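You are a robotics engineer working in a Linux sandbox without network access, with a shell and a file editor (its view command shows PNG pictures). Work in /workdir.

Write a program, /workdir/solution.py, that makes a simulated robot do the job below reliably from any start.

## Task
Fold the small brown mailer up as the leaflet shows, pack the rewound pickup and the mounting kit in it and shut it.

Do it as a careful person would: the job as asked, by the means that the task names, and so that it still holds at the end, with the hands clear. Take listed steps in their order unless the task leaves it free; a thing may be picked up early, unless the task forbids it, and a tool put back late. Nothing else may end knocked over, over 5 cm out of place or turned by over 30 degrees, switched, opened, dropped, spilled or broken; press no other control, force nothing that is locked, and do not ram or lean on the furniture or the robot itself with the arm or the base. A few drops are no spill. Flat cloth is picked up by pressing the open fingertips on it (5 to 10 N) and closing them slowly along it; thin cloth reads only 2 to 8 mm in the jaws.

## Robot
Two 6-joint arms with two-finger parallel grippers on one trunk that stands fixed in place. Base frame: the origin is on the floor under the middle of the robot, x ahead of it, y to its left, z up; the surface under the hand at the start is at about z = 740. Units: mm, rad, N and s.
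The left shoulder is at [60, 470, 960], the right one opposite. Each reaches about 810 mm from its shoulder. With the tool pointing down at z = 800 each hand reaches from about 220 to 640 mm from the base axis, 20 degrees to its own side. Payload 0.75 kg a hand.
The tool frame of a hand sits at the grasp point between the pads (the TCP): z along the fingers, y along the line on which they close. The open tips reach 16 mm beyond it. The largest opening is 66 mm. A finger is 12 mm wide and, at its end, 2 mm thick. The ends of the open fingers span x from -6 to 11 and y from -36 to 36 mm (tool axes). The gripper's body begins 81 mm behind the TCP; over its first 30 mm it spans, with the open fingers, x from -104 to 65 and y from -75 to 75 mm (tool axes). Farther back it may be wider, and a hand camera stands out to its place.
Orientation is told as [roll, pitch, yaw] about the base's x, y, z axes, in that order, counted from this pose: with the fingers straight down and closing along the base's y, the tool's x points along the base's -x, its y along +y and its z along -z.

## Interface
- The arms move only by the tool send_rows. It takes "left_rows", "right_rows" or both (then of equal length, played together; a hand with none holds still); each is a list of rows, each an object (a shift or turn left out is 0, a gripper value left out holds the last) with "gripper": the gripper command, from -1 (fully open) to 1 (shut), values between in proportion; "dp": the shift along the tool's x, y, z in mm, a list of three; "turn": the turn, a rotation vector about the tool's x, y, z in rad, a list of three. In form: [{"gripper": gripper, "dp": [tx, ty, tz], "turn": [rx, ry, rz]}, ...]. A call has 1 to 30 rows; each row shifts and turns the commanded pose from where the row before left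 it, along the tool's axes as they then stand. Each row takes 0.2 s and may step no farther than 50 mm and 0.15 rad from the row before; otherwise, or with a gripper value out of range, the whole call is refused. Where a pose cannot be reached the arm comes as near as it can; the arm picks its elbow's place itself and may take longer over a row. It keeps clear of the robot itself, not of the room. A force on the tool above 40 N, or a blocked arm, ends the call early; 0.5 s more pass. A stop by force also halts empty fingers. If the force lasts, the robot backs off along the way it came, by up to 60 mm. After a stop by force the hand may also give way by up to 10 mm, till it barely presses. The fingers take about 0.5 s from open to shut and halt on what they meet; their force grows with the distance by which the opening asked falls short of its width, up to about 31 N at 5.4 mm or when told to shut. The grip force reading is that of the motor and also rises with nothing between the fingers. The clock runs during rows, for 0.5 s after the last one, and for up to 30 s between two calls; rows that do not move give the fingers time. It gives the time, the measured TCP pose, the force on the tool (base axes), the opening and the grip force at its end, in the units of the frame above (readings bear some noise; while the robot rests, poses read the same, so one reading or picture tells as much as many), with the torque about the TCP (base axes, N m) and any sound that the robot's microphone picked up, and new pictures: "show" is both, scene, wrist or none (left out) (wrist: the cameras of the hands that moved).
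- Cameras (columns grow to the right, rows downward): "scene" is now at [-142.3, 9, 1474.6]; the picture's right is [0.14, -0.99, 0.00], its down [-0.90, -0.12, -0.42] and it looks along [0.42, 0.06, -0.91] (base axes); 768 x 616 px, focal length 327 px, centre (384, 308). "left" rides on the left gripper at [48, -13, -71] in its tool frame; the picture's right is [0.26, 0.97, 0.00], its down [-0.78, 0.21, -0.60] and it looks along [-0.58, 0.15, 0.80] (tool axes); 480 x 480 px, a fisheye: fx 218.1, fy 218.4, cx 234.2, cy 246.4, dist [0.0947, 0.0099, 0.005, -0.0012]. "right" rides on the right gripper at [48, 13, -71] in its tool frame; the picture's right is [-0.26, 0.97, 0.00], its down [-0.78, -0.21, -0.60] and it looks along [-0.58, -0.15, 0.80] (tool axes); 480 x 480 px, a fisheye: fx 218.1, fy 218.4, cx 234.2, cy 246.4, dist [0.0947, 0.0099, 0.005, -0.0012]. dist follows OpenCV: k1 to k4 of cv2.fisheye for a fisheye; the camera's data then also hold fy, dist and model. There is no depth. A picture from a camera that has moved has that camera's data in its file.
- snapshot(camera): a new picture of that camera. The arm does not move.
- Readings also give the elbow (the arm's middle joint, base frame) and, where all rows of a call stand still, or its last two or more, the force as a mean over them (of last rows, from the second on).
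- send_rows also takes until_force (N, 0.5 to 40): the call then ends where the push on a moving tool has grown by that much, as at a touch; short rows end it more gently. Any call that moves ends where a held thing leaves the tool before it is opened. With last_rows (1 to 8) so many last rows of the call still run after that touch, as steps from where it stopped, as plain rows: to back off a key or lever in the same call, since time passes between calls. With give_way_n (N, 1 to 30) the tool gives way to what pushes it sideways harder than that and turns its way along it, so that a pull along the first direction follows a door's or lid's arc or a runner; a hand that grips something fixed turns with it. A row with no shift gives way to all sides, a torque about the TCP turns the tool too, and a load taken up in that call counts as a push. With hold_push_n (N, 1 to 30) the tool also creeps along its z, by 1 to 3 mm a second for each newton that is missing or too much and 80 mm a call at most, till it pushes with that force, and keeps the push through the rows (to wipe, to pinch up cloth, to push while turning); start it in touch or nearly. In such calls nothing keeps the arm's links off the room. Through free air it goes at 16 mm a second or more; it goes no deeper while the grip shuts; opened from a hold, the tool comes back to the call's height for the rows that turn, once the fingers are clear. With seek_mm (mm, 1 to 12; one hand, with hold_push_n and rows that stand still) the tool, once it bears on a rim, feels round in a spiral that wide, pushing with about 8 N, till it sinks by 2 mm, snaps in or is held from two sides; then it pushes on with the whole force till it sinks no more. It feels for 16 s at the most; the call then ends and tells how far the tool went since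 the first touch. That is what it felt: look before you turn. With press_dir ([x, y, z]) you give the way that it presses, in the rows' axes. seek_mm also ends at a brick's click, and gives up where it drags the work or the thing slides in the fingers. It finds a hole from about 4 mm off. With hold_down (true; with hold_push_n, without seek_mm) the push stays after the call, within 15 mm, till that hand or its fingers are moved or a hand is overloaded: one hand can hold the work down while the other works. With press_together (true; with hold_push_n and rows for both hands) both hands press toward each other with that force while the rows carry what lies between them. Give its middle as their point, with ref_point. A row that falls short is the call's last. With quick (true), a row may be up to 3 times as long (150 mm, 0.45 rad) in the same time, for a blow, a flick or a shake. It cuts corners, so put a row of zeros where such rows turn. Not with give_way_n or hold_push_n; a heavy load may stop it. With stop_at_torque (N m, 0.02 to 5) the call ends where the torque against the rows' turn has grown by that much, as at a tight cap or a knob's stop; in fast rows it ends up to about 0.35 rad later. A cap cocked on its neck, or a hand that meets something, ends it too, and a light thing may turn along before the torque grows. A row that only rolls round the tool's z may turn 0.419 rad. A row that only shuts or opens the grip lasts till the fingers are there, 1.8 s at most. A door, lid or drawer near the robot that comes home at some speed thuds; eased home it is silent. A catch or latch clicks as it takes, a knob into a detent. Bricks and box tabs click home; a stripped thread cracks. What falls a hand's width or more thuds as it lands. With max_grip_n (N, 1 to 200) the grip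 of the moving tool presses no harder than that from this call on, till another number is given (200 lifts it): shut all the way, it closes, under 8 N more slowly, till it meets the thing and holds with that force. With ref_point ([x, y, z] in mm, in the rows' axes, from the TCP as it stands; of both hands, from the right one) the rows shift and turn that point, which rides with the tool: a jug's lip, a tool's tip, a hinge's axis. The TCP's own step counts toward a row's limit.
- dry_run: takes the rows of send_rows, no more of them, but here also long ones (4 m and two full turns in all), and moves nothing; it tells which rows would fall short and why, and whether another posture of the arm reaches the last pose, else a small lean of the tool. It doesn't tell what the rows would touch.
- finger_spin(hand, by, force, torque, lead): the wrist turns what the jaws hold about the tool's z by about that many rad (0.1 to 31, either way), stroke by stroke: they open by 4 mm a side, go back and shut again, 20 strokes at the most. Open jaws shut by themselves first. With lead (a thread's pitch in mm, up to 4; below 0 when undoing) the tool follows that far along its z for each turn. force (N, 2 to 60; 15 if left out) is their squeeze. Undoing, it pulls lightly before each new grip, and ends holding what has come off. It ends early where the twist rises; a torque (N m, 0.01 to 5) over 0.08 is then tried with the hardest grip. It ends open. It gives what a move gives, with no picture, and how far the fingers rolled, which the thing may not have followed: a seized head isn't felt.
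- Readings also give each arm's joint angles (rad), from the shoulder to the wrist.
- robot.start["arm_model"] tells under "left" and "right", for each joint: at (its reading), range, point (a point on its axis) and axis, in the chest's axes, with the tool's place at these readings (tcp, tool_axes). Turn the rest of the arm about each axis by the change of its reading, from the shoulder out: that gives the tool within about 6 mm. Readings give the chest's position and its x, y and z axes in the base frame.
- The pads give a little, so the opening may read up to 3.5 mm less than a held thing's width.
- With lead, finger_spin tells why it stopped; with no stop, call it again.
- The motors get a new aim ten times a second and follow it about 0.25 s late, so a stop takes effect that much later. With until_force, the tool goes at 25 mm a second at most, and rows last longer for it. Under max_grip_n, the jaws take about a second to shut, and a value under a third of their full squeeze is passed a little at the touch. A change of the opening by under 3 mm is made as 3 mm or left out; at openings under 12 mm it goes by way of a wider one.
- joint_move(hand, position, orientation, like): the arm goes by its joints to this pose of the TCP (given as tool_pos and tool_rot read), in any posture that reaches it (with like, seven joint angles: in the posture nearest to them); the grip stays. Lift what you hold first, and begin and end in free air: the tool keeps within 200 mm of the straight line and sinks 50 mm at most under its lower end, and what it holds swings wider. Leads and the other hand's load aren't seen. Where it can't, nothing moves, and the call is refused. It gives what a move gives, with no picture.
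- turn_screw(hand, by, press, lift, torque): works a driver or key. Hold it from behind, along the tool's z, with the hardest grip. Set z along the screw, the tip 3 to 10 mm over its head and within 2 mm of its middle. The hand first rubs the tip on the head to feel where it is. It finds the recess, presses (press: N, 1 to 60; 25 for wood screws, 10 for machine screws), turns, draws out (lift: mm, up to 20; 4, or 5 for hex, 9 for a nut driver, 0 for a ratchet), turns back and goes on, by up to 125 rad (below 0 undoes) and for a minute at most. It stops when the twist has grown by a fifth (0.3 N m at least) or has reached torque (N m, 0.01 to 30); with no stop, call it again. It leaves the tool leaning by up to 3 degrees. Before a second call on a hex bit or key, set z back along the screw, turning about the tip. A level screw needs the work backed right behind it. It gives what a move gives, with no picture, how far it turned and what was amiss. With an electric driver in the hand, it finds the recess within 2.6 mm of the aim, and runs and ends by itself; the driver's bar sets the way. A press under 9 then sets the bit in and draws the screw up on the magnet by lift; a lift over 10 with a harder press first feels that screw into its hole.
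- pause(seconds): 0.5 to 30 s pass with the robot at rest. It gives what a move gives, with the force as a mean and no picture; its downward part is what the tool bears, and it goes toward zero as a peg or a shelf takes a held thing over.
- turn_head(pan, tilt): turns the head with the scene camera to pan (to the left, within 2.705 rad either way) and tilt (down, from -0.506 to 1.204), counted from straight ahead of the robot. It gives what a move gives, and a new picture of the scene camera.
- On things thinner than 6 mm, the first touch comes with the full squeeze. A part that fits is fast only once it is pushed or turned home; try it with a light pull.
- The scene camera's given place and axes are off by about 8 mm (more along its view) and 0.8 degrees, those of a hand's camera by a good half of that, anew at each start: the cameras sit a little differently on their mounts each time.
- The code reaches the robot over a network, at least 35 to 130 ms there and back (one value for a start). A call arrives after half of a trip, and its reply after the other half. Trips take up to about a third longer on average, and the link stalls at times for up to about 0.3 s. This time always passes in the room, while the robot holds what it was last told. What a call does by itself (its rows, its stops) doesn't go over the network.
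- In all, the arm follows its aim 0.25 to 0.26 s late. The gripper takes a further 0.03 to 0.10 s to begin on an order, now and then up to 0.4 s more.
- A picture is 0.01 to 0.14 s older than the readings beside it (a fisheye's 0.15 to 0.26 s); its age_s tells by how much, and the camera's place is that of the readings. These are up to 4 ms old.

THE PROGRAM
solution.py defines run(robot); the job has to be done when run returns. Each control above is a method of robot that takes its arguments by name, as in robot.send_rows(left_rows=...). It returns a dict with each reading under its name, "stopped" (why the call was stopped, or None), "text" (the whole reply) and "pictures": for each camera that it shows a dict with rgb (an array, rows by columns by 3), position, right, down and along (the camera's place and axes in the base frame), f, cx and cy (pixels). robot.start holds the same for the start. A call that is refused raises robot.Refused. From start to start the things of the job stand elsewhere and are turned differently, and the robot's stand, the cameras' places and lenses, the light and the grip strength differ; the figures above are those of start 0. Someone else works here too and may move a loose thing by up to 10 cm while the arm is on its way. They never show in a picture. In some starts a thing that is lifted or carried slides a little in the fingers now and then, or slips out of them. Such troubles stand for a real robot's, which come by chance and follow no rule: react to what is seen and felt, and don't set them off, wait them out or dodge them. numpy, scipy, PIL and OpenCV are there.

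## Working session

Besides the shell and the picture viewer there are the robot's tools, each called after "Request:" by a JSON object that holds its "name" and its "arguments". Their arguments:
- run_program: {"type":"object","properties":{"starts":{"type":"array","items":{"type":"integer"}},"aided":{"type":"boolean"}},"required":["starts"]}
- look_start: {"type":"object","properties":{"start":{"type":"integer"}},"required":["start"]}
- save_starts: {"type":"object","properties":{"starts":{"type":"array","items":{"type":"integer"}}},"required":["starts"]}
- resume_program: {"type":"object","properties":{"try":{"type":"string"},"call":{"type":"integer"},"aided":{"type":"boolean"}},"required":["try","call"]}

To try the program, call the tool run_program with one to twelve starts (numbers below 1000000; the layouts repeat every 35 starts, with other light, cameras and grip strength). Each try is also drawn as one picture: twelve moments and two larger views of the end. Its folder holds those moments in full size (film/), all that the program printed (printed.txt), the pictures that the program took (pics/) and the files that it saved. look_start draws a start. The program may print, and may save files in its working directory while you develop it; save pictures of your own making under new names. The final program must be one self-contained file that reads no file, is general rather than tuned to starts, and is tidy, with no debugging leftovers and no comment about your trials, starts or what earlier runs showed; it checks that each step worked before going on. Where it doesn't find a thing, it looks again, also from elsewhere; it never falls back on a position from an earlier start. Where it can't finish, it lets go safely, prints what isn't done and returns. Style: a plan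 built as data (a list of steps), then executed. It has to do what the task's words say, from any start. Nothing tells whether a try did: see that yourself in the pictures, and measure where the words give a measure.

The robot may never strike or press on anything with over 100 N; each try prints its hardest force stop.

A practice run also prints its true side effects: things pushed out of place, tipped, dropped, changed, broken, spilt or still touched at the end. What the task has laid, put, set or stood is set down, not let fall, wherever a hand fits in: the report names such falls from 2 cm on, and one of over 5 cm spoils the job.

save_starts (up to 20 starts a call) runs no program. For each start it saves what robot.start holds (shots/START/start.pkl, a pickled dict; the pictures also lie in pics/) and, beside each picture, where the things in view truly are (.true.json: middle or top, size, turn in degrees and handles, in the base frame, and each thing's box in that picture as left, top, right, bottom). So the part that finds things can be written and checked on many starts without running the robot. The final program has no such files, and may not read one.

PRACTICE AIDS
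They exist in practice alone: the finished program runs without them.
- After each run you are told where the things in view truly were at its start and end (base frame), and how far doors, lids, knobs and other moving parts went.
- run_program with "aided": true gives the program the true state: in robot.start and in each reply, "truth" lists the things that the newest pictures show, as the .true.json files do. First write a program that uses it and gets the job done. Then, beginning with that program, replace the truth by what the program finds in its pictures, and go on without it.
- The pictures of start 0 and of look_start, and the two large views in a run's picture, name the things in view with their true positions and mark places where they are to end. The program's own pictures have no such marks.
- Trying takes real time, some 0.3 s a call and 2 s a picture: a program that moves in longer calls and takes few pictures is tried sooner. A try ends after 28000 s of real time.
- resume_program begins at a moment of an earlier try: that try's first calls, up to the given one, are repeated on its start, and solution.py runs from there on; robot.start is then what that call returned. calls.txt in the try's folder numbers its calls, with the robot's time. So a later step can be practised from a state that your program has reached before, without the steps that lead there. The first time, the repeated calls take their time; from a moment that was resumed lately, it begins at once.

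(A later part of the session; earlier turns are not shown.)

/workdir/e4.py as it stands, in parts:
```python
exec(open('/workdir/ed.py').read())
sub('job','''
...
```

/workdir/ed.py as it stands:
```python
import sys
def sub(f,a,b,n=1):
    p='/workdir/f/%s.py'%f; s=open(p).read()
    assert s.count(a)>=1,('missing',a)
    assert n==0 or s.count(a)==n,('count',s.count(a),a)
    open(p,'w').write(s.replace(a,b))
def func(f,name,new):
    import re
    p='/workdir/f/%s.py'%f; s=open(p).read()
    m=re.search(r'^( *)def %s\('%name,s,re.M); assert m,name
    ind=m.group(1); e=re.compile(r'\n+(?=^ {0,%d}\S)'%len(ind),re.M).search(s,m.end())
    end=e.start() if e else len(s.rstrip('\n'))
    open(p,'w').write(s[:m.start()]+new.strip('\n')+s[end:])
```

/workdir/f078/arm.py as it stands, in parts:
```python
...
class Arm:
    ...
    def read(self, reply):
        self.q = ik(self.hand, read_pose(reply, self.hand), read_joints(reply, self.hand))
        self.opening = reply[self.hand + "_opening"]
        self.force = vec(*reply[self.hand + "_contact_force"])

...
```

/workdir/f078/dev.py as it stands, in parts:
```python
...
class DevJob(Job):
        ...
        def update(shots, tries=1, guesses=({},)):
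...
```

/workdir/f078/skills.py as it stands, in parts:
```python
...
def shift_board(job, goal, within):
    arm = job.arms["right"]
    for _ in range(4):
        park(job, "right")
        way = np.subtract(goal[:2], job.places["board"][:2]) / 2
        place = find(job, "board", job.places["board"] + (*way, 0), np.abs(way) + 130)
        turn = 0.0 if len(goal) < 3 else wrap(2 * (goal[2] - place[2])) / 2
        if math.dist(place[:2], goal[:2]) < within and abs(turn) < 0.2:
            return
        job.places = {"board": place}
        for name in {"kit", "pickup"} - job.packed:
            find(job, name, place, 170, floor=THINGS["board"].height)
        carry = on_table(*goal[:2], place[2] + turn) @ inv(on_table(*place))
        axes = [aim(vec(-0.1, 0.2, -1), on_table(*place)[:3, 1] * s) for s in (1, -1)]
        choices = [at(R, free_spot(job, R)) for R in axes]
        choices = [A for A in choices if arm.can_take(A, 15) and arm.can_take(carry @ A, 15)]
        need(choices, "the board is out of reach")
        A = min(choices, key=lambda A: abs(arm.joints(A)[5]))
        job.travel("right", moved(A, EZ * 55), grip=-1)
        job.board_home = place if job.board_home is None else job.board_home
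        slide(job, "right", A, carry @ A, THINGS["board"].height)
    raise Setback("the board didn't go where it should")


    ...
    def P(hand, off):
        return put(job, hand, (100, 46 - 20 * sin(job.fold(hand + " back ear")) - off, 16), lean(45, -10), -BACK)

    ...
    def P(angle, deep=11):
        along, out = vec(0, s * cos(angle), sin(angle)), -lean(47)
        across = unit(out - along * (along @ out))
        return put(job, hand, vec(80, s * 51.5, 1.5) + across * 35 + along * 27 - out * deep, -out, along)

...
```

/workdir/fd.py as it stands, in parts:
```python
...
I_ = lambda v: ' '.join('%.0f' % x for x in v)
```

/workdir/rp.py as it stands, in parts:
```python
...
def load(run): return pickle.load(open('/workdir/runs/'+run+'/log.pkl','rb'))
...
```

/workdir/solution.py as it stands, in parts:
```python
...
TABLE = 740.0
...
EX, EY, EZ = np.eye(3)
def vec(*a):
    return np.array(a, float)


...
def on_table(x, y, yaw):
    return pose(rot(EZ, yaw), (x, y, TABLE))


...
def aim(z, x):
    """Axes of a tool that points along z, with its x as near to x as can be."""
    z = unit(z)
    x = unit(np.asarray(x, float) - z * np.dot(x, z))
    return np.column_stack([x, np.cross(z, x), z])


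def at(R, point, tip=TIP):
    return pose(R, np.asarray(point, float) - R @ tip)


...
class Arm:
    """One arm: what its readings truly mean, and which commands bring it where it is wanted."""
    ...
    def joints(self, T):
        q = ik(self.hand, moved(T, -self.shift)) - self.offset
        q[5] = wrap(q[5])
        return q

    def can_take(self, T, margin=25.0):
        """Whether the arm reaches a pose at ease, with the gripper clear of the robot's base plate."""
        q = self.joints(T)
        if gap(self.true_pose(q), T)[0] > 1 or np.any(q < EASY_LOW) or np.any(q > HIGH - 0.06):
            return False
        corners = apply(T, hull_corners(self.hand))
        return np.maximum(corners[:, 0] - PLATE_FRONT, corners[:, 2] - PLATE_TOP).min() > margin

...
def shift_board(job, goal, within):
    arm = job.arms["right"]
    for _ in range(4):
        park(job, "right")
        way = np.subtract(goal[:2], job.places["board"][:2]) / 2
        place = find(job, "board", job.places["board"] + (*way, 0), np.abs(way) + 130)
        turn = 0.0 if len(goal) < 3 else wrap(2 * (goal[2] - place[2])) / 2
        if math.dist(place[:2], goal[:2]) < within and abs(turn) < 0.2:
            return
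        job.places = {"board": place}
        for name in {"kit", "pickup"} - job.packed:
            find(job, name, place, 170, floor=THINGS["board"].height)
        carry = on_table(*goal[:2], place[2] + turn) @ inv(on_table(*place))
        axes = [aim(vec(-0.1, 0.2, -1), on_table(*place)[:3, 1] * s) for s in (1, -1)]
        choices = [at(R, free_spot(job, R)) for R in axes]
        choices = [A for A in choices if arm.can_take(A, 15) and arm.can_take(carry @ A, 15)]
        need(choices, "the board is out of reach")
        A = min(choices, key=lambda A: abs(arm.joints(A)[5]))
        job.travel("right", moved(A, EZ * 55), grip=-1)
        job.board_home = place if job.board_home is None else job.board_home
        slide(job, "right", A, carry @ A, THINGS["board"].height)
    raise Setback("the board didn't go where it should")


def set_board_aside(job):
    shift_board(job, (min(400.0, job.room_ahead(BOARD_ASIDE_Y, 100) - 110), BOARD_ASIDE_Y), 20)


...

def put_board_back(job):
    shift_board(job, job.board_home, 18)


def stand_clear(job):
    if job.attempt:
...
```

View /workdir/runs/079_start117/film.png

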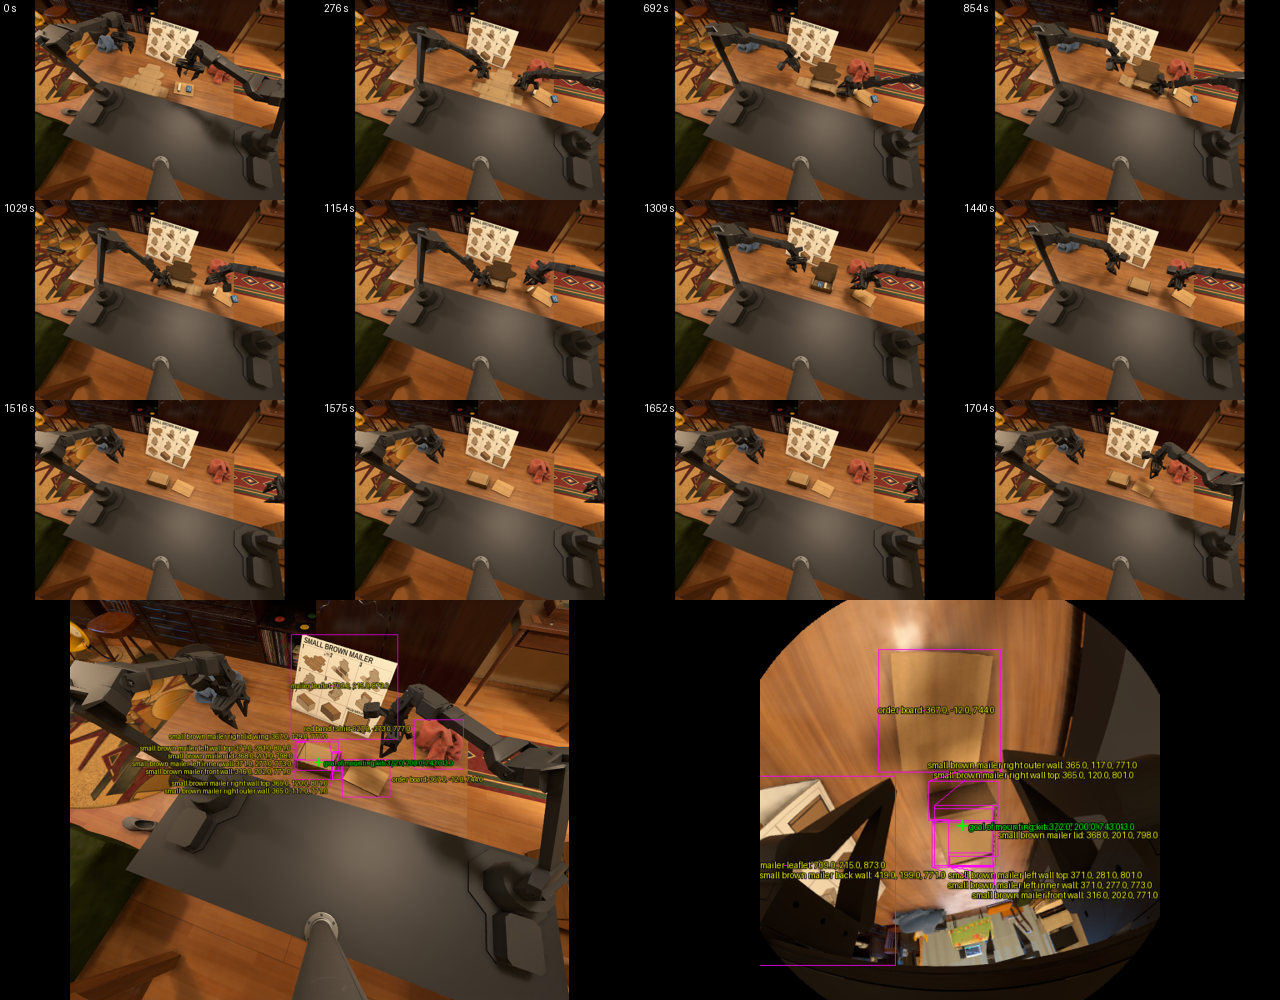

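```bash
cd /workdir && ls runs/079_start117/pics | grep png | tail -32 | tr '\n' ' '; sed -n '790,954p' runs/079_start117/calls.txt | awk '{printf "%s:%s:%s ", $1,$2,substr($4,1,4)}'; python3 - <<'E'
import cv2,glob,numpy as np
fs=sorted(glob.glob('/workdir/runs/079_start117/pics/*scene*.png'))
sel=[fs[1]]+fs[-14:]
ims=[]
for f in sel:
    im=cv2.imread(f)[150:320,330:540]; im=cv2.resize(im,None,fx=1.5,fy=1.5,interpolation=cv2.INTER_CUBIC)
    cv2.putText(im,f.split('/')[-1][:3],(3,15),0,.5,(255,255,255)); ims.append(im)
cv2.imwrite('/workdir/v/p.png',np.vstack([np.hstack(ims[i:i+5]) for i in range(0,15,5)]))
E
```

```text
785_scene.png 795_right.png 801_scene.png 802_right.png 805_scene.png 806_right.png 812_scene.png 813_left.png 821_scene.png 822_left.png 837_scene.png 838_left.png 839_right.png 843_scene.png 844_left.png 864_scene.png 865_left.png 866_right.png 873_scene.png 874_right.png 877_scene.png 889_scene.png 897_scene.png 905_scene.png 918_scene.png 926_scene.png 934_scene.png 942_scene.png 955_scene.png 963_scene.png 971_scene.png 979_scene.png 790:1354.6:send 791:1359.7:send 792:1360.6:send 793:1361.8:send 794:1364.1:send 795:1367.5:send 796:1372.1:paus 797:1375.0:send 798:1376.2:send 799:1377.9:send 800:1379.7:send 801:1381.0:paus 802:1381.1:snap 803:1381.2:snap 804:1381.4:snap 805:1389.3:send 806:1393.0:send 807:1394.2:paus 808:1394.4:snap 809:1394.5:snap 810:1398.4:send 811:1399.9:send 812:1401.9:send 813:1404.2:send 814:1405.6:send 815:1407.2:send 816:1408.5:send 817:1409.9:send 818:1411.5:send 819:1414.5:send 820:1415.8:send 821:1416.6:send 822:1427.2:paus 823:1429.1:send 824:1431.1:send 825:1432.8:send 826:1436.4:send 827:1438.4:send 828:1439.7:paus 829:1439.8:snap 830:1440.0:snap 831:1440.1:snap 832:1450.6:send 833:1456.0:send 834:1457.6:send 835:1462.2:send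 836:1463.8:send 837:1465.1:paus 838:1465.2:snap 839:1465.3:snap 840:1469.0:send 841:1470.2:paus 842:1470.4:snap 843:1476.0:send 844:1477.3:send 845:1478.5:send 846:1480.8:send 847:1483.0:send 848:1485.2:send 849:1487.5:send 850:1489.8:send 851:1491.2:send 852:1496.5:send 853:1497.7:paus 854:1497.8:snap 855:1503.7:send 856:1504.9:send 857:1506.2:send 858:1507.8:send 859:1509.3:send 860:1514.5:send 861:1515.8:paus 862:1515.9:snap 863:1521.8:send 864:1523.1:send 865:1524.5:send 866:1526.1:send 867:1527.6:send 868:1532.9:send 869:1534.1:paus 870:1534.2:snap 871:1539.7:send 872:1540.9:send 873:1542.2:send 874:1543.8:send 875:1545.2:send 876:1546.1:join 877:1547.0:send 878:1548.1:send 879:1549.9:send 880:1550.8:join 881:1556.3:send 882:1557.5:paus 883:1557.6:snap 884:1563.0:send 885:1564.2:send 886:1565.5:send 887:1567.1:send 888:1568.5:send 889:1573.8:send 890:1575.0:paus 891:1575.1:snap 892:1580.5:send 893:1581.7:send 894:1582.9:send 895:1584.6:send 896:1586.0:send 897:1591.2:send 898:1592.5:paus 899:1592.6:snap 900:1597.9:send 901:1599.2:send 902:1600.4:send 903:1602.1:send 904:1603.5:send 905:1609.0:send 906:1610.2:paus 907:1610.4:snap 908:1615.9:send 909:1617.2:send 910:1618.4:send 911:1620.0:send 912:1621.5:send 913:1622.4:join 914:1623.2:send 915:1624.2:send 916:1626.1:send 917:1627.0:join 918:1632.5:send 919:1633.7:paus 920:1633.8:snap 921:1639.2:send 922:1640.4:send 923:1641.6:send 924:1643.5:send 925:1644.9:send 926:1650.4:send 927:1651.6:paus 928:1651.7:snap 929:1657.1:send 930:1658.3:send 931:1659.6:send 932:1661.2:send 933:1662.7:send 934:1668.1:send 935:1669.3:paus 936:1669.5:snap 937:1674.8:send 938:1676.1:send 939:1677.3:send 940:1679.0:send 941:1680.4:send 942:1685.7:send 943:1686.9:paus 944:1687.0:snap 945:1692.4:send 946:1693.7:send 947:1694.9:send 948:1696.5:send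 949:1698.0:send 950:1698.8:join 951:1699.7:send 952:1700.7:send 953:1702.6:send 954:1703.5:join 
```

View /workdir/v/p.png

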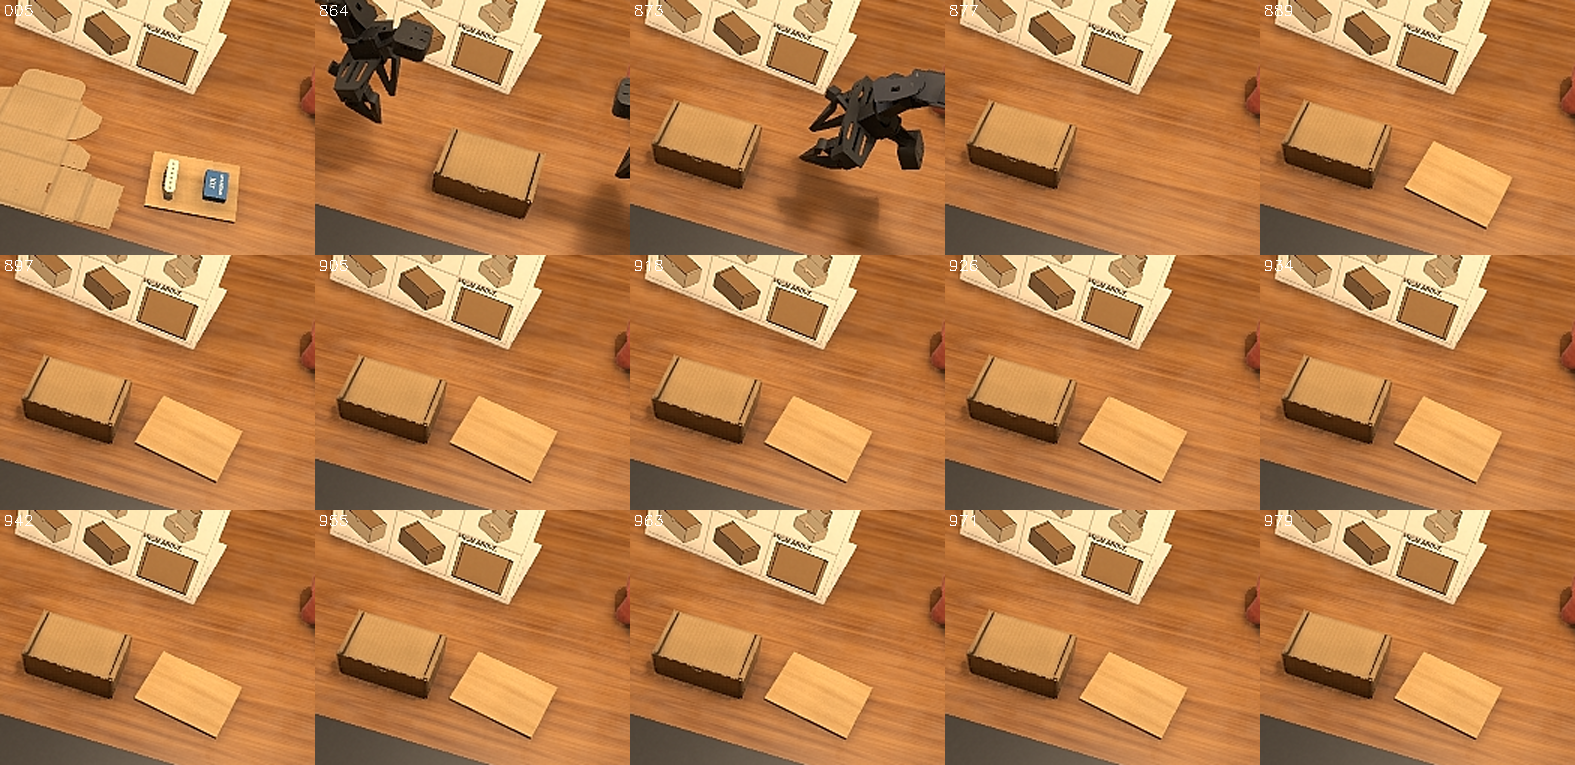

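```bash
cd /workdir && cat > t22.py <<'E'
exec(open('/workdir/fd.py').read())
for run in sorted(glob.glob('/workdir/runs/07[16]_*')):
    try: log=pickle.load(open(run+'/log.pkl','rb'))
    except Exception: continue
    out=[]
    for d in log:
        if d['kind']=='move' and d['step'] in (3,29) and d['where'] in ('slide:3','slide:8'):
            b=d['truth'].get('order board'); 
            if not b: continue
            T=d['now']['right']
            if d['where']=='slide:3': out.append('| %d dz%+.0f h%.0f b%.0f'%(d['step'],66*T[2,1],np.degrees(np.arctan2(T[1,1],T[0,1])),b['yaw']))
            else: out.append('-> h%.0f b%.0f'%(np.degrees(np.arctan2(T[1,1],T[0,1])),b['yaw']))
    print(run[-6:],' '.join(out))
E
python3 t22.py
```

```text
tart82 | 3 dz+5 h-174 b-174 -> h-174 b174 | 3 dz+7 h174 b174 -> h175 b169 | 3 dz+8 h169 b169 -> h170 b168 | 29 dz+8 h169 b168 -> h-174 b177 | 29 dz+7 h178 b177 -> h-174 b178
tart87 | 3 dz+8 h170 b-11 -> h171 b-23 | 3 dz+11 h158 b-23 -> h158 b-25
tart89 | 3 dz+15 h120 b120 -> h121 b119 | 29 dz+14 h119 b119 -> h121 b121
tart90 | 3 dz+14 h125 b-54 -> h126 b-57 | 29 dz+14 h123 b-57 -> h126 b-55
tart91 | 3 dz+11 h70 b-110 -> h70 b-113 | 29 dz+10 h67 b-113 -> h70 b-110
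tart92 | 3 dz+13 h143 b143 -> h144 b142 | 29 dz+13 h142 b142 -> h144 b144
tart93 | 3 dz+14 h92 b93 -> h92 b93 | 29 dz+14 h93 b93 -> h92 b93
tart94 | 3 dz+14 h124 b123 -> h124 b123 | 29 dz+15 h122 b123 -> h124 b124
tart95 | 3 dz+11 h73 b73 -> h73 b74
tart96 | 3 dz+13 h139 b139 -> h139 b137 | 29 dz+13 h137 b138 -> h139 b139
tart97 | 3 dz+2 h35 b-144 -> h35 b-144 | 29 dz+2 h37 b-144 -> h36 b-144
tart98 | 3 dz+12 h147 b-33 -> h148 b-41 | 29 dz+13 h138 b-41 -> h148 b-32
art100 | 3 dz+14 h97 b97 -> h97 b96 | 29 dz+14 h97 b96 -> h97 b96
art101 | 3 dz+14 h102 b103 -> h103 b101 | 3 dz+14 h101 b101 -> h101 b100 | 3 dz+14 h99 b100 -> h99 b100 | 29 dz+14 h99 b100 -> h103 b102 | 29 dz+15 h103 b102 -> h103 b102
art102 | 3 dz+7 h177 b-3 -> h177 b-10 | 29 dz+9 h169 b-10 -> h177 b-5
art103 | 3 dz+14 h97 b98 -> h98 b98 | 29 dz+14 h98 b98 -> h98 b99
art104 | 3 dz+5 h-177 b3 -> h-177 b-8 | 29 dz+8 h173 b-8 -> h-177 b2
art105 | 3 dz+11 h75 b76 -> h76 b77 | 29 dz+11 h76 b77 -> h76 b76
art106 | 3 dz+10 h164 b164 -> h164 b155 | 29 dz+11 h155 b156 -> h164 b164
art107 | 3 dz+5 h46 b-134 -> h47 b-133 | 29 dz+5 h47 b-133 -> h47 b-133
art108 | 3 dz+12 h83 b84 -> h84 b83 | 29 dz+12 h83 b83 -> h84 b84
art109 | 3 dz+11 h75 b75 -> h75 b82 | 29 dz+12 h81 b82 -> h75 b80
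art110 | 3 dz+11 h155 b-25 -> h156 b-26
tart99 | 3 dz+11 h153 b-27 -> h153 b-36 | 3 dz+13 h144 b-36 -> h144 b-38 | 29 dz+13 h141 b-38 -> h153 b-33
```

```bash
cd /workdir && for r in runs/079_*; do echo -n "$r: "; grep joint $r/calls.txt | awk '{printf "%s(%d) ",$1,$2}'; echo; done; python3 - <<'E'
import cv2,glob,numpy as np,json
ims=[]
for r in sorted(glob.glob('/workdir/runs/079_*')):
    fs=sorted(glob.glob(r+'/pics/*right.png')); sc=sorted(glob.glob(r+'/pics/*scene.png'))
    im=cv2.imread(sc[-1])[130:320,300:540]; im=cv2.resize(im,None,fx=1.6,fy=1.6,interpolation=cv2.INTER_CUBIC)
    cv2.putText(im,r[-3:],(3,15),0,.6,(255,255,255),2); ims.append(im)
cv2.imwrite('/workdir/v/p.png',np.vstack([np.hstack(ims[i:i+4]) for i in range(0,12,4)]))
E
```

```text
runs/079_start111: 1(1) 2(3) 320(535) 
runs/079_start112: 1(1) 2(3) 
runs/079_start113: 1(1) 2(3) 248(447) 250(449) 
runs/079_start114: 1(1) 2(3) 
runs/079_start115: 1(2) 2(4) 261(451) 263(453) 
runs/079_start116: 1(1) 2(3) 
runs/079_start117: 1(1) 2(4) 116(230) 120(235) 521(856) 523(858) 876(1546) 880(1550) 913(1622) 917(1627) 950(1698) 954(1703) 
runs/079_start118: 1(1) 2(3) 
runs/079_start119: 1(1) 2(3) 372(658) 
runs/079_start120: 1(2) 2(3) 
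runs/079_start121: 1(1) 2(3) 
runs/079_start122: 1(1) 2(3) 117(200) 147(262) 
```

View /workdir/v/p.png

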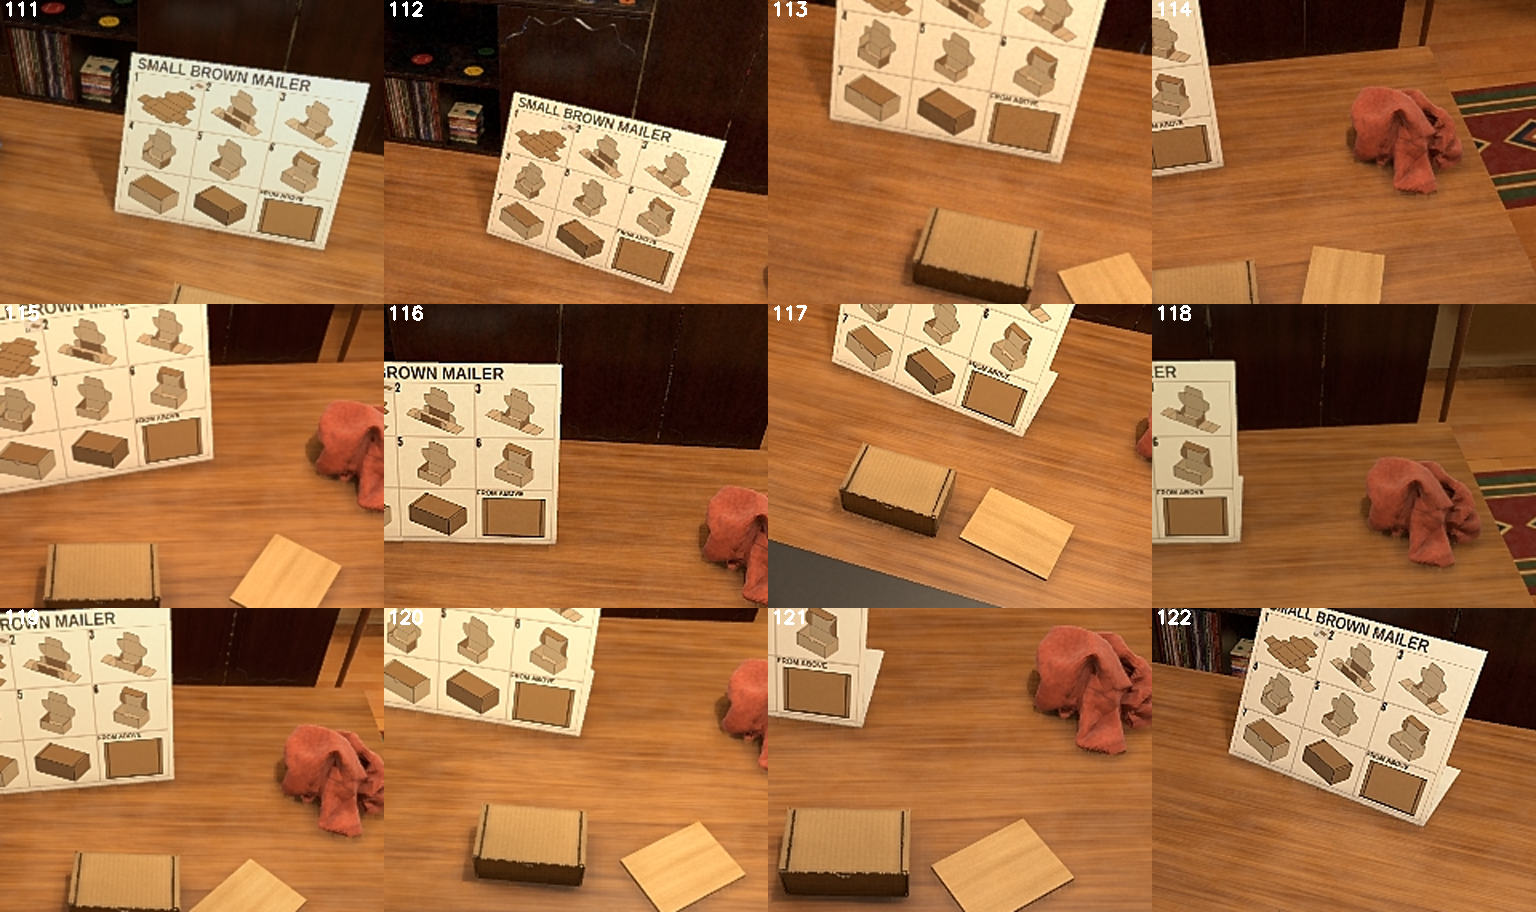

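```bash
cd /workdir && cat > ends.py <<'E'
import cv2,glob,numpy as np,json,sys
ims=[]
def crop(f,p,hw,hh,size):
    j=json.load(open(f[:-4]+'.json')); d=np.array(p)-j['position']
    u=j['cx']+j['f']*(d@j['right'])/(d@j['along']); v=j['cy']+j['f']*(d@j['down'])/(d@j['along'])
    return cv2.resize(cv2.getRectSubPix(cv2.imread(f),(2*hw,2*hh),(u,v)),size,interpolation=cv2.INTER_CUBIC)
for r in sorted(glob.glob('/workdir/runs/%s_*'%sys.argv[1])):
    sc=sorted(glob.glob(r+'/pics/*scene.png'),key=lambda f:int(f.split('/')[-1].split('_')[0]))
    num=lambda f:int(f.split('/')[-1].split('_')[0])
    a=crop(sc[-1],(360,-20,760),130,65,(340,170))
    rs=sorted(glob.glob(r+'/pics/*right.png'),key=num); ns={num(f) for f in glob.glob(r+'/pics/*.png')}
    alone=[f for f in rs if num(f)-1 not in ns and num(f)+1 not in ns]
    b=cv2.resize(cv2.imread(alone[-1])[60:400,70:410],(170,170),interpolation=cv2.INTER_AREA)
    im=np.hstack([a,b]); cv2.putText(im,r[-3:],(3,15),0,.6,(255,255,255),2); ims.append(im)
ims+=[ims[0]*0]*(-len(ims)%3)
cv2.imwrite('/workdir/v/p.png',np.vstack([np.hstack(ims[i:i+3]) for i in range(0,len(ims),3)]))
E
python3 ends.py 079
```

```text
(no output)
```

View /workdir/v/p.png

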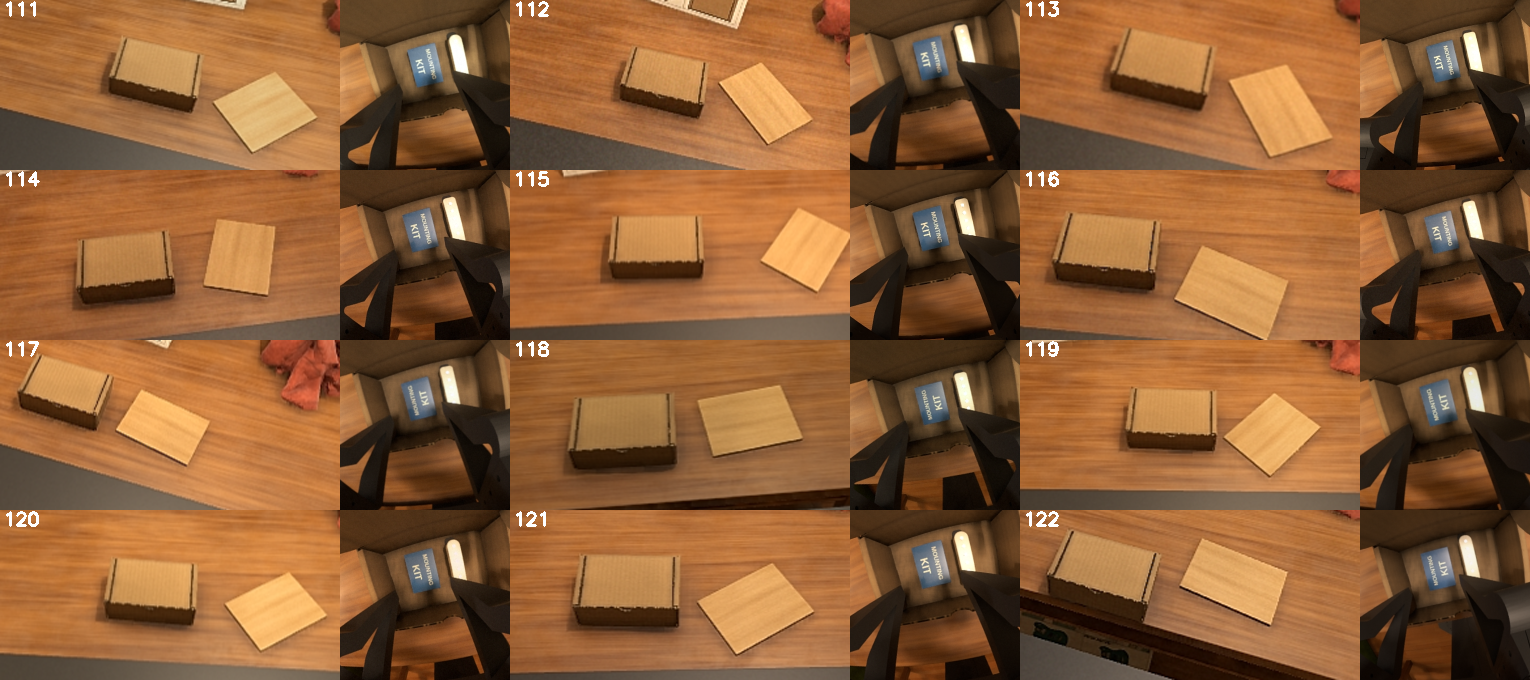

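```bash
cd /workdir && cp solution.py final079.py && cat > /tmp/e.py <<'E'
exec(open('/workdir/ed.py').read())
sub('skills','''        axes = [aim(vec(-0.1, 0.2, -1), on_table(*place)[:3, 1] * s) for s in (1, -1)]
''','''        along = on_table(*place)[:3, 1]
        axes = [aim(along * (along @ vec(-0.1, 0.2, 0)) - EZ, along * s) for s in (1, -1)]
''')
sub('skills','''within and abs(turn) < 0.2:''','''within and abs(turn) < 0.25 + 0.08 * job.attempt:''')
sub('skills','''def put_board_back(job):
''','''def put_board_back(job):
    """The board turns only while it slides, so a further attempt starts from the side again."""
    if job.attempt:
        set_board_aside(job)
''')
E
python3 /tmp/e.py; ./mk; ls shots | tr '\n' ' '; cat > t23.py <<'E'
exec(open('/workdir/fd.py').read())
import json
for s in range(35):
    st=pickle.load(open('/workdir/shots/%d/start.pkl'%s,'rb'))
    f=[x for x in glob.glob('/workdir/shots/%d/**/*.true.json'%s,recursive=True)]
    b=None
    for x in f:
        t=json.load(open(x)); t=t if isinstance(t,list) else t.get('things',t)
        for u in t:
            if u['name']=='order board': b=u
    if b is None: print(s,'no board'); continue
    place=(*b['centre'][:2],math.radians(b['yaw'])); arm=Arm('right',st); res=[]
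    for level in (0,1):
        along=on_table(*place)[:3,1]; r=''
        for sg in (1,-1):
            R=aim(along*(along@vec(-.1,.2,0))-EZ if level else vec(-.1,.2,-1),along*sg)
            ok=lambda p,m: arm.can_take(at(R,(*p,TABLE)),m) and arm.can_take(at(R,(*p,TABLE+55)),m)
            r+=' %s(q5 %.1f)'%(''.join(str(int(all(ok(np.add(place[:2],(0,0))+d,m) and ok(np.add((400,-345),d),m) for d in ((0,0),(15,15),(-15,0))))) for m in (15,30)),arm.joints(at(R,(*place[:2],TABLE)))[5])
        res.append(r)
    print(s,I_(place[:2]),b['yaw'],'|'.join(res))
E
python3 t23.py
```

```text
0 1 10 11 12 13 14 15 16 17 18 19 2 20 21 22 23 24 25 26 27 28 29 3 30 31 32 33 34 4 5 6 7 8 9 0 no board
1 393 -57 164.0  11(q5 -0.6) 11(q5 2.5)| 11(q5 -0.5) 11(q5 2.7)
2 no board
3 no board
4 no board
5 no board
6 no board
7 no board
8 346 -178 121.0  11(q5 -0.1) 00(q5 3.0)| 11(q5 0.3) 11(q5 -2.9)
9 365 -155 -108.0  11(q5 -2.4) 11(q5 0.8)| 11(q5 -2.2) 11(q5 0.9)
10 360 -272 -127.0  11(q5 -2.4) 11(q5 0.8)| 11(q5 -2.2) 11(q5 0.9)
11 315 -92 160.0  11(q5 -0.6) 11(q5 2.6)| 11(q5 -0.3) 11(q5 2.8)
12 365 -20 -174.0  11(q5 -0.9) 11(q5 2.2)| 11(q5 -0.9) 11(q5 2.3)
13 383 -149 10.0  11(q5 1.9) 11(q5 -1.3)| 11(q5 1.9) 11(q5 -1.3)
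14 no board
15 343 -223 -148.0  11(q5 -1.8) 11(q5 1.3)| 11(q5 -1.8) 11(q5 1.3)
16 335 -145 -151.0  11(q5 -1.6) 11(q5 1.6)| 11(q5 -1.6) 11(q5 1.6)
17 429 -80 -11.0  11(q5 2.4) 11(q5 -0.8)| 11(q5 2.4) 11(q5 -0.7)
18 473 -164 -83.0  00(q5 -2.9) 11(q5 0.3)| 11(q5 -2.7) 11(q5 0.5)
19 403 -175 120.0  11(q5 -0.1) 00(q5 3.0)| 11(q5 0.2) 11(q5 -3.0)
20 350 -104 -54.0  00(q5 3.1) 11(q5 -0.0)| 11(q5 -2.9) 11(q5 0.3)
21 463 -84 -110.0  11(q5 -2.2) 11(q5 0.9)| 00(q5 -2.1) 00(q5 1.0)
22 340 -203 143.0  11(q5 -0.6) 11(q5 2.6)| 11(q5 -0.2) 11(q5 2.9)
23 335 -165 93.0  11(q5 0.4) 00(q5 -2.8)| 11(q5 0.7) 11(q5 -2.4)
24 416 -200 123.0  11(q5 -0.2) 11(q5 2.9)| 11(q5 0.1) 00(q5 -3.1)
25 440 -96 73.0  11(q5 0.8) 11(q5 -2.3)| 11(q5 1.0) 11(q5 -2.2)
26 426 -119 139.0  11(q5 -0.3) 11(q5 2.8)| 11(q5 -0.1) 00(q5 3.0)
27 no board
28 no board
29 404 -152 -27.0  11(q5 2.5) 11(q5 -0.6)| 11(q5 2.7) 11(q5 -0.4)
30 380 -206 97.0  11(q5 0.2) 00(q5 -3.0)| 11(q5 0.5) 11(q5 -2.6)
31 401 -165 103.0  11(q5 0.2) 11(q5 -3.0)| 11(q5 0.5) 00(q5 -2.7)
32 346 -61 -3.0  11(q5 2.3) 11(q5 -0.8)| 11(q5 2.4) 11(q5 -0.7)
33 no board
34 349 -141 3.0  11(q5 2.0) 11(q5 -1.1)| 11(q5 2.1) 11(q5 -1.1)
```

```bash
cd /workdir && cat > /tmp/e.py <<'E'
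exec(open('/workdir/ed.py').read())
sub('skills','''        axes = [aim(along * (along @ vec(-0.1, 0.2, 0)) - EZ, along * s) for s in (1, -1)]
''','''        axes = [aim(along * tilt - EZ, along * s) for s in (1, -1) for tilt in (-0.2, 0, 0.2)]
''')
sub('skills','''        A = min(choices, key=lambda A: abs(arm.joints(A)[5]))
''','''        A = min(choices, key=lambda A: abs(arm.joints(A)[5]) + 3 * abs(A[:3, 2] @ (along * (along @ vec(0.05, 0.2, 0)) - EZ) - 1))
''')
E
cat > t23.py <<'E'
exec(open('/workdir/fd.py').read())
B={}
for run in sorted(glob.glob('/workdir/runs/07[16]_*')):
    s=int(run.split('start')[1])%35
    for d in pickle.load(open(run+'/log.pkl','rb')):
        if d['kind']=='move' and d['step']==3 and 'order board' in d['truth']:
            b=d['truth']['order board']; B.setdefault(s,(*b['centre'][:2],b['yaw'])); break
B.update({6:(347,-196,-139),7:(376,-202,130),8:(346,-178,121),9:(365,-155,-108),10:(360,-272,-127),11:(315,-92,160),13:(383,-149,10),14:(345,-189,44),15:(343,-223,-148),16:(335,-145,-151),18:(473,-164,-83)})
arm=Arm('right',pickle.load(open('/workdir/shots/0/start.pkl','rb')))
for s in sorted(B):
    place=(*B[s][:2],math.radians(B[s][2])); along=on_table(*place)[:3,1]; r=''
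    for sg in (1,-1):
      for tilt in (-.2,0,.2):
        R=aim(along*tilt*sg-EZ,along*sg); P=lambda p:at(R,(*p,TABLE))
        ok=all(arm.can_take(P(np.add(p,d)),15) for d in ((0,0),(15,15),(-15,0)) for p in (place[:2],(400,-345)))
        q=arm.joints(P(place[:2])); r+=' %4.1f/%.2f'%(q[5],q[2]) if ok else '     -    '
      r+=' |'
    print('%2d %-14s'%(s,I_(B[s])),r)
E
python3 t23.py
```

```text
 0 404 -147 76      1.3/1.66  1.0/1.55  0.8/1.41 | -2.3/1.43 -2.1/1.56 -1.9/1.67 |
 1 393 -57 164     -0.5/1.43 -0.4/1.19     -     |  2.8/0.92  2.7/1.22  2.6/1.46 |
 2 397 -273 -134   -2.1/1.88 -1.8/1.94 -1.5/1.98 |  1.7/1.98  1.3/1.94  1.0/1.87 |
 3 453 -140 84      1.0/1.47  0.8/1.31  0.7/1.10 | -2.4/1.13 -2.3/1.33 -2.1/1.49 |
 4 389 -86 75       1.4/1.46  1.1/1.36  1.0/1.23 | -2.2/1.25 -2.0/1.37 -1.8/1.47 |
 5 337 -217 -25     2.8/1.84  2.7/2.01  2.5/2.17 | -0.6/2.15 -0.4/1.99 -0.3/1.82 |
 6 347 -196 -139   -1.9/1.91 -1.5/1.91 -1.2/1.89 |  1.9/1.89  1.6/1.91  1.3/1.91 |
 7 376 -202 130     0.0/2.00  0.0/1.82  0.0/1.62 |     -         -         -     |
 8 346 -178 121     0.4/2.02  0.3/1.85  0.2/1.65 |     -     -2.9/1.87 -2.7/2.04 |
 9 365 -155 -108   -2.2/1.63 -2.0/1.73 -1.7/1.80 |  1.4/1.80  1.1/1.71  0.9/1.61 |
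10 360 -272 -127   -2.2/2.01 -1.9/2.07 -1.5/2.12 |  1.6/2.11  1.2/2.06  0.9/2.00 |
11 315 -92 160     -0.3/1.82 -0.2/1.62 -0.2/1.40 |  2.9/1.43  2.9/1.65  2.8/1.84 |
12 365 -20 -174    -0.9/1.31 -0.7/1.10     -     |     -      2.4/1.13  2.3/1.34 |
13 383 -149 10      2.4/1.52  2.2/1.65  1.9/1.76 | -1.2/1.74 -1.0/1.63 -0.8/1.50 |
14 345 -189 44      1.9/1.89  1.6/1.90  1.2/1.89 | -1.9/1.89 -1.6/1.90 -1.2/1.88 |
15 343 -223 -148   -1.8/2.02 -1.4/2.00 -1.1/1.96 |  2.1/1.97  1.7/2.00  1.3/2.02 |
16 335 -145 -151   -1.5/1.84 -1.2/1.78 -1.0/1.70 |  2.2/1.71  1.9/1.79  1.6/1.84 |
17 429 -80 -11         -      2.6/1.18  2.4/1.40 | -0.7/1.37 -0.6/1.14     -     |
18 473 -164 -83    -2.7/1.07 -2.6/1.33 -2.5/1.54 |  0.7/1.51  0.5/1.30  0.4/1.03 |
19 403 -175 120     0.3/1.84  0.2/1.64  0.2/1.42 |     -     -3.0/1.67 -2.9/1.86 |
20 350 -104 -54    -2.9/1.37 -2.9/1.59 -2.8/1.79 |  0.4/1.77  0.3/1.56  0.2/1.33 |
21 463 -84 -110        -     -2.0/1.01 -1.8/1.14 |  1.3/1.13  1.1/0.99     -     |
22 340 -203 143    -0.3/2.12 -0.2/1.94 -0.1/1.75 |     -         -      2.9/2.14 |
23 335 -165 93      1.1/1.97  0.8/1.84  0.6/1.70 | -2.5/1.72 -2.4/1.86 -2.0/1.98 |
24 416 -200 123     0.1/1.86  0.1/1.67  0.1/1.44 |     -         -         -     |
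25 440 -96 73       1.3/1.30  1.1/1.18  0.9/1.01 | -2.2/1.04 -2.1/1.20 -1.9/1.32 |
26 426 -119 139    -0.1/1.57 -0.1/1.34 -0.1/1.05 |     -         -         -     |
27 452 -209 -144   -1.9/1.54 -1.6/1.56 -1.4/1.56 |  1.8/1.56  1.5/1.56  1.3/1.54 |
28 431 -164 -33     2.9/1.28  2.8/1.52  2.7/1.72 | -0.4/1.70 -0.3/1.49 -0.3/1.25 |
29 404 -152 -27     2.8/1.36  2.8/1.59  2.6/1.78 | -0.5/1.75 -0.4/1.56 -0.3/1.33 |
30 380 -206 97      0.8/1.97  0.6/1.82  0.4/1.65 | -2.7/1.67 -2.6/1.84 -2.3/1.99 |
31 401 -165 103     0.7/1.79  0.5/1.61  0.4/1.41 |     -         -     -2.4/1.81 |
32 346 -61 -3       2.7/1.19  2.6/1.42  2.4/1.61 | -0.7/1.58 -0.6/1.39 -0.5/1.15 |
33 357 -288 98      0.7/2.25  0.4/2.10  0.3/1.94 | -2.8/1.96 -2.7/2.12 -2.4/2.27 |
34 349 -141 3       2.5/1.58  2.4/1.73  2.1/1.87 | -1.0/1.85 -0.8/1.71 -0.6/1.56 |
```

```bash
cd /workdir && cat > /tmp/e.py <<'E'
exec(open('/workdir/ed.py').read())
sub('skills','''        axes = [aim(along * (along @ vec(-0.1, 0.2, 0)) - EZ, along * s) for s in (1, -1)]
''','''        axes = [aim(along * tilt - EZ, along * s) for s in (1, -1) for tilt in (-0.25, 0, 0.25)]
''')
sub('skills','''        A = min(choices, key=lambda A: abs(arm.joints(A)[5]))
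''','''        A = min(choices, key=lambda A: abs(arm.joints(A)[5]) + 3 * math.hypot(*A[:2, 2]))
''')
E
python3 /tmp/e.py; ./mk; diff f078/skills.py f/skills.py
```

```text
177c177
<         if math.dist(place[:2], goal[:2]) < within and abs(turn) < 0.2:
---
>         if math.dist(place[:2], goal[:2]) < within and abs(turn) < 0.25 + 0.08 * job.attempt:
183c183,184
<         axes = [aim(vec(-0.1, 0.2, -1), on_table(*place)[:3, 1] * s) for s in (1, -1)]
---
>         along = on_table(*place)[:3, 1]
>         axes = [aim(along * tilt - EZ, along * s) for s in (1, -1) for tilt in (-0.25, 0, 0.25)]
187c188
<         A = min(choices, key=lambda A: abs(arm.joints(A)[5]))
---
>         A = min(choices, key=lambda A: abs(arm.joints(A)[5]) + 3 * math.hypot(*A[:2, 2]))
901a903,905
>     """The board turns only while it slides, so a further attempt starts from the side again."""
>     if job.attempt:
>         set_board_aside(job)
```

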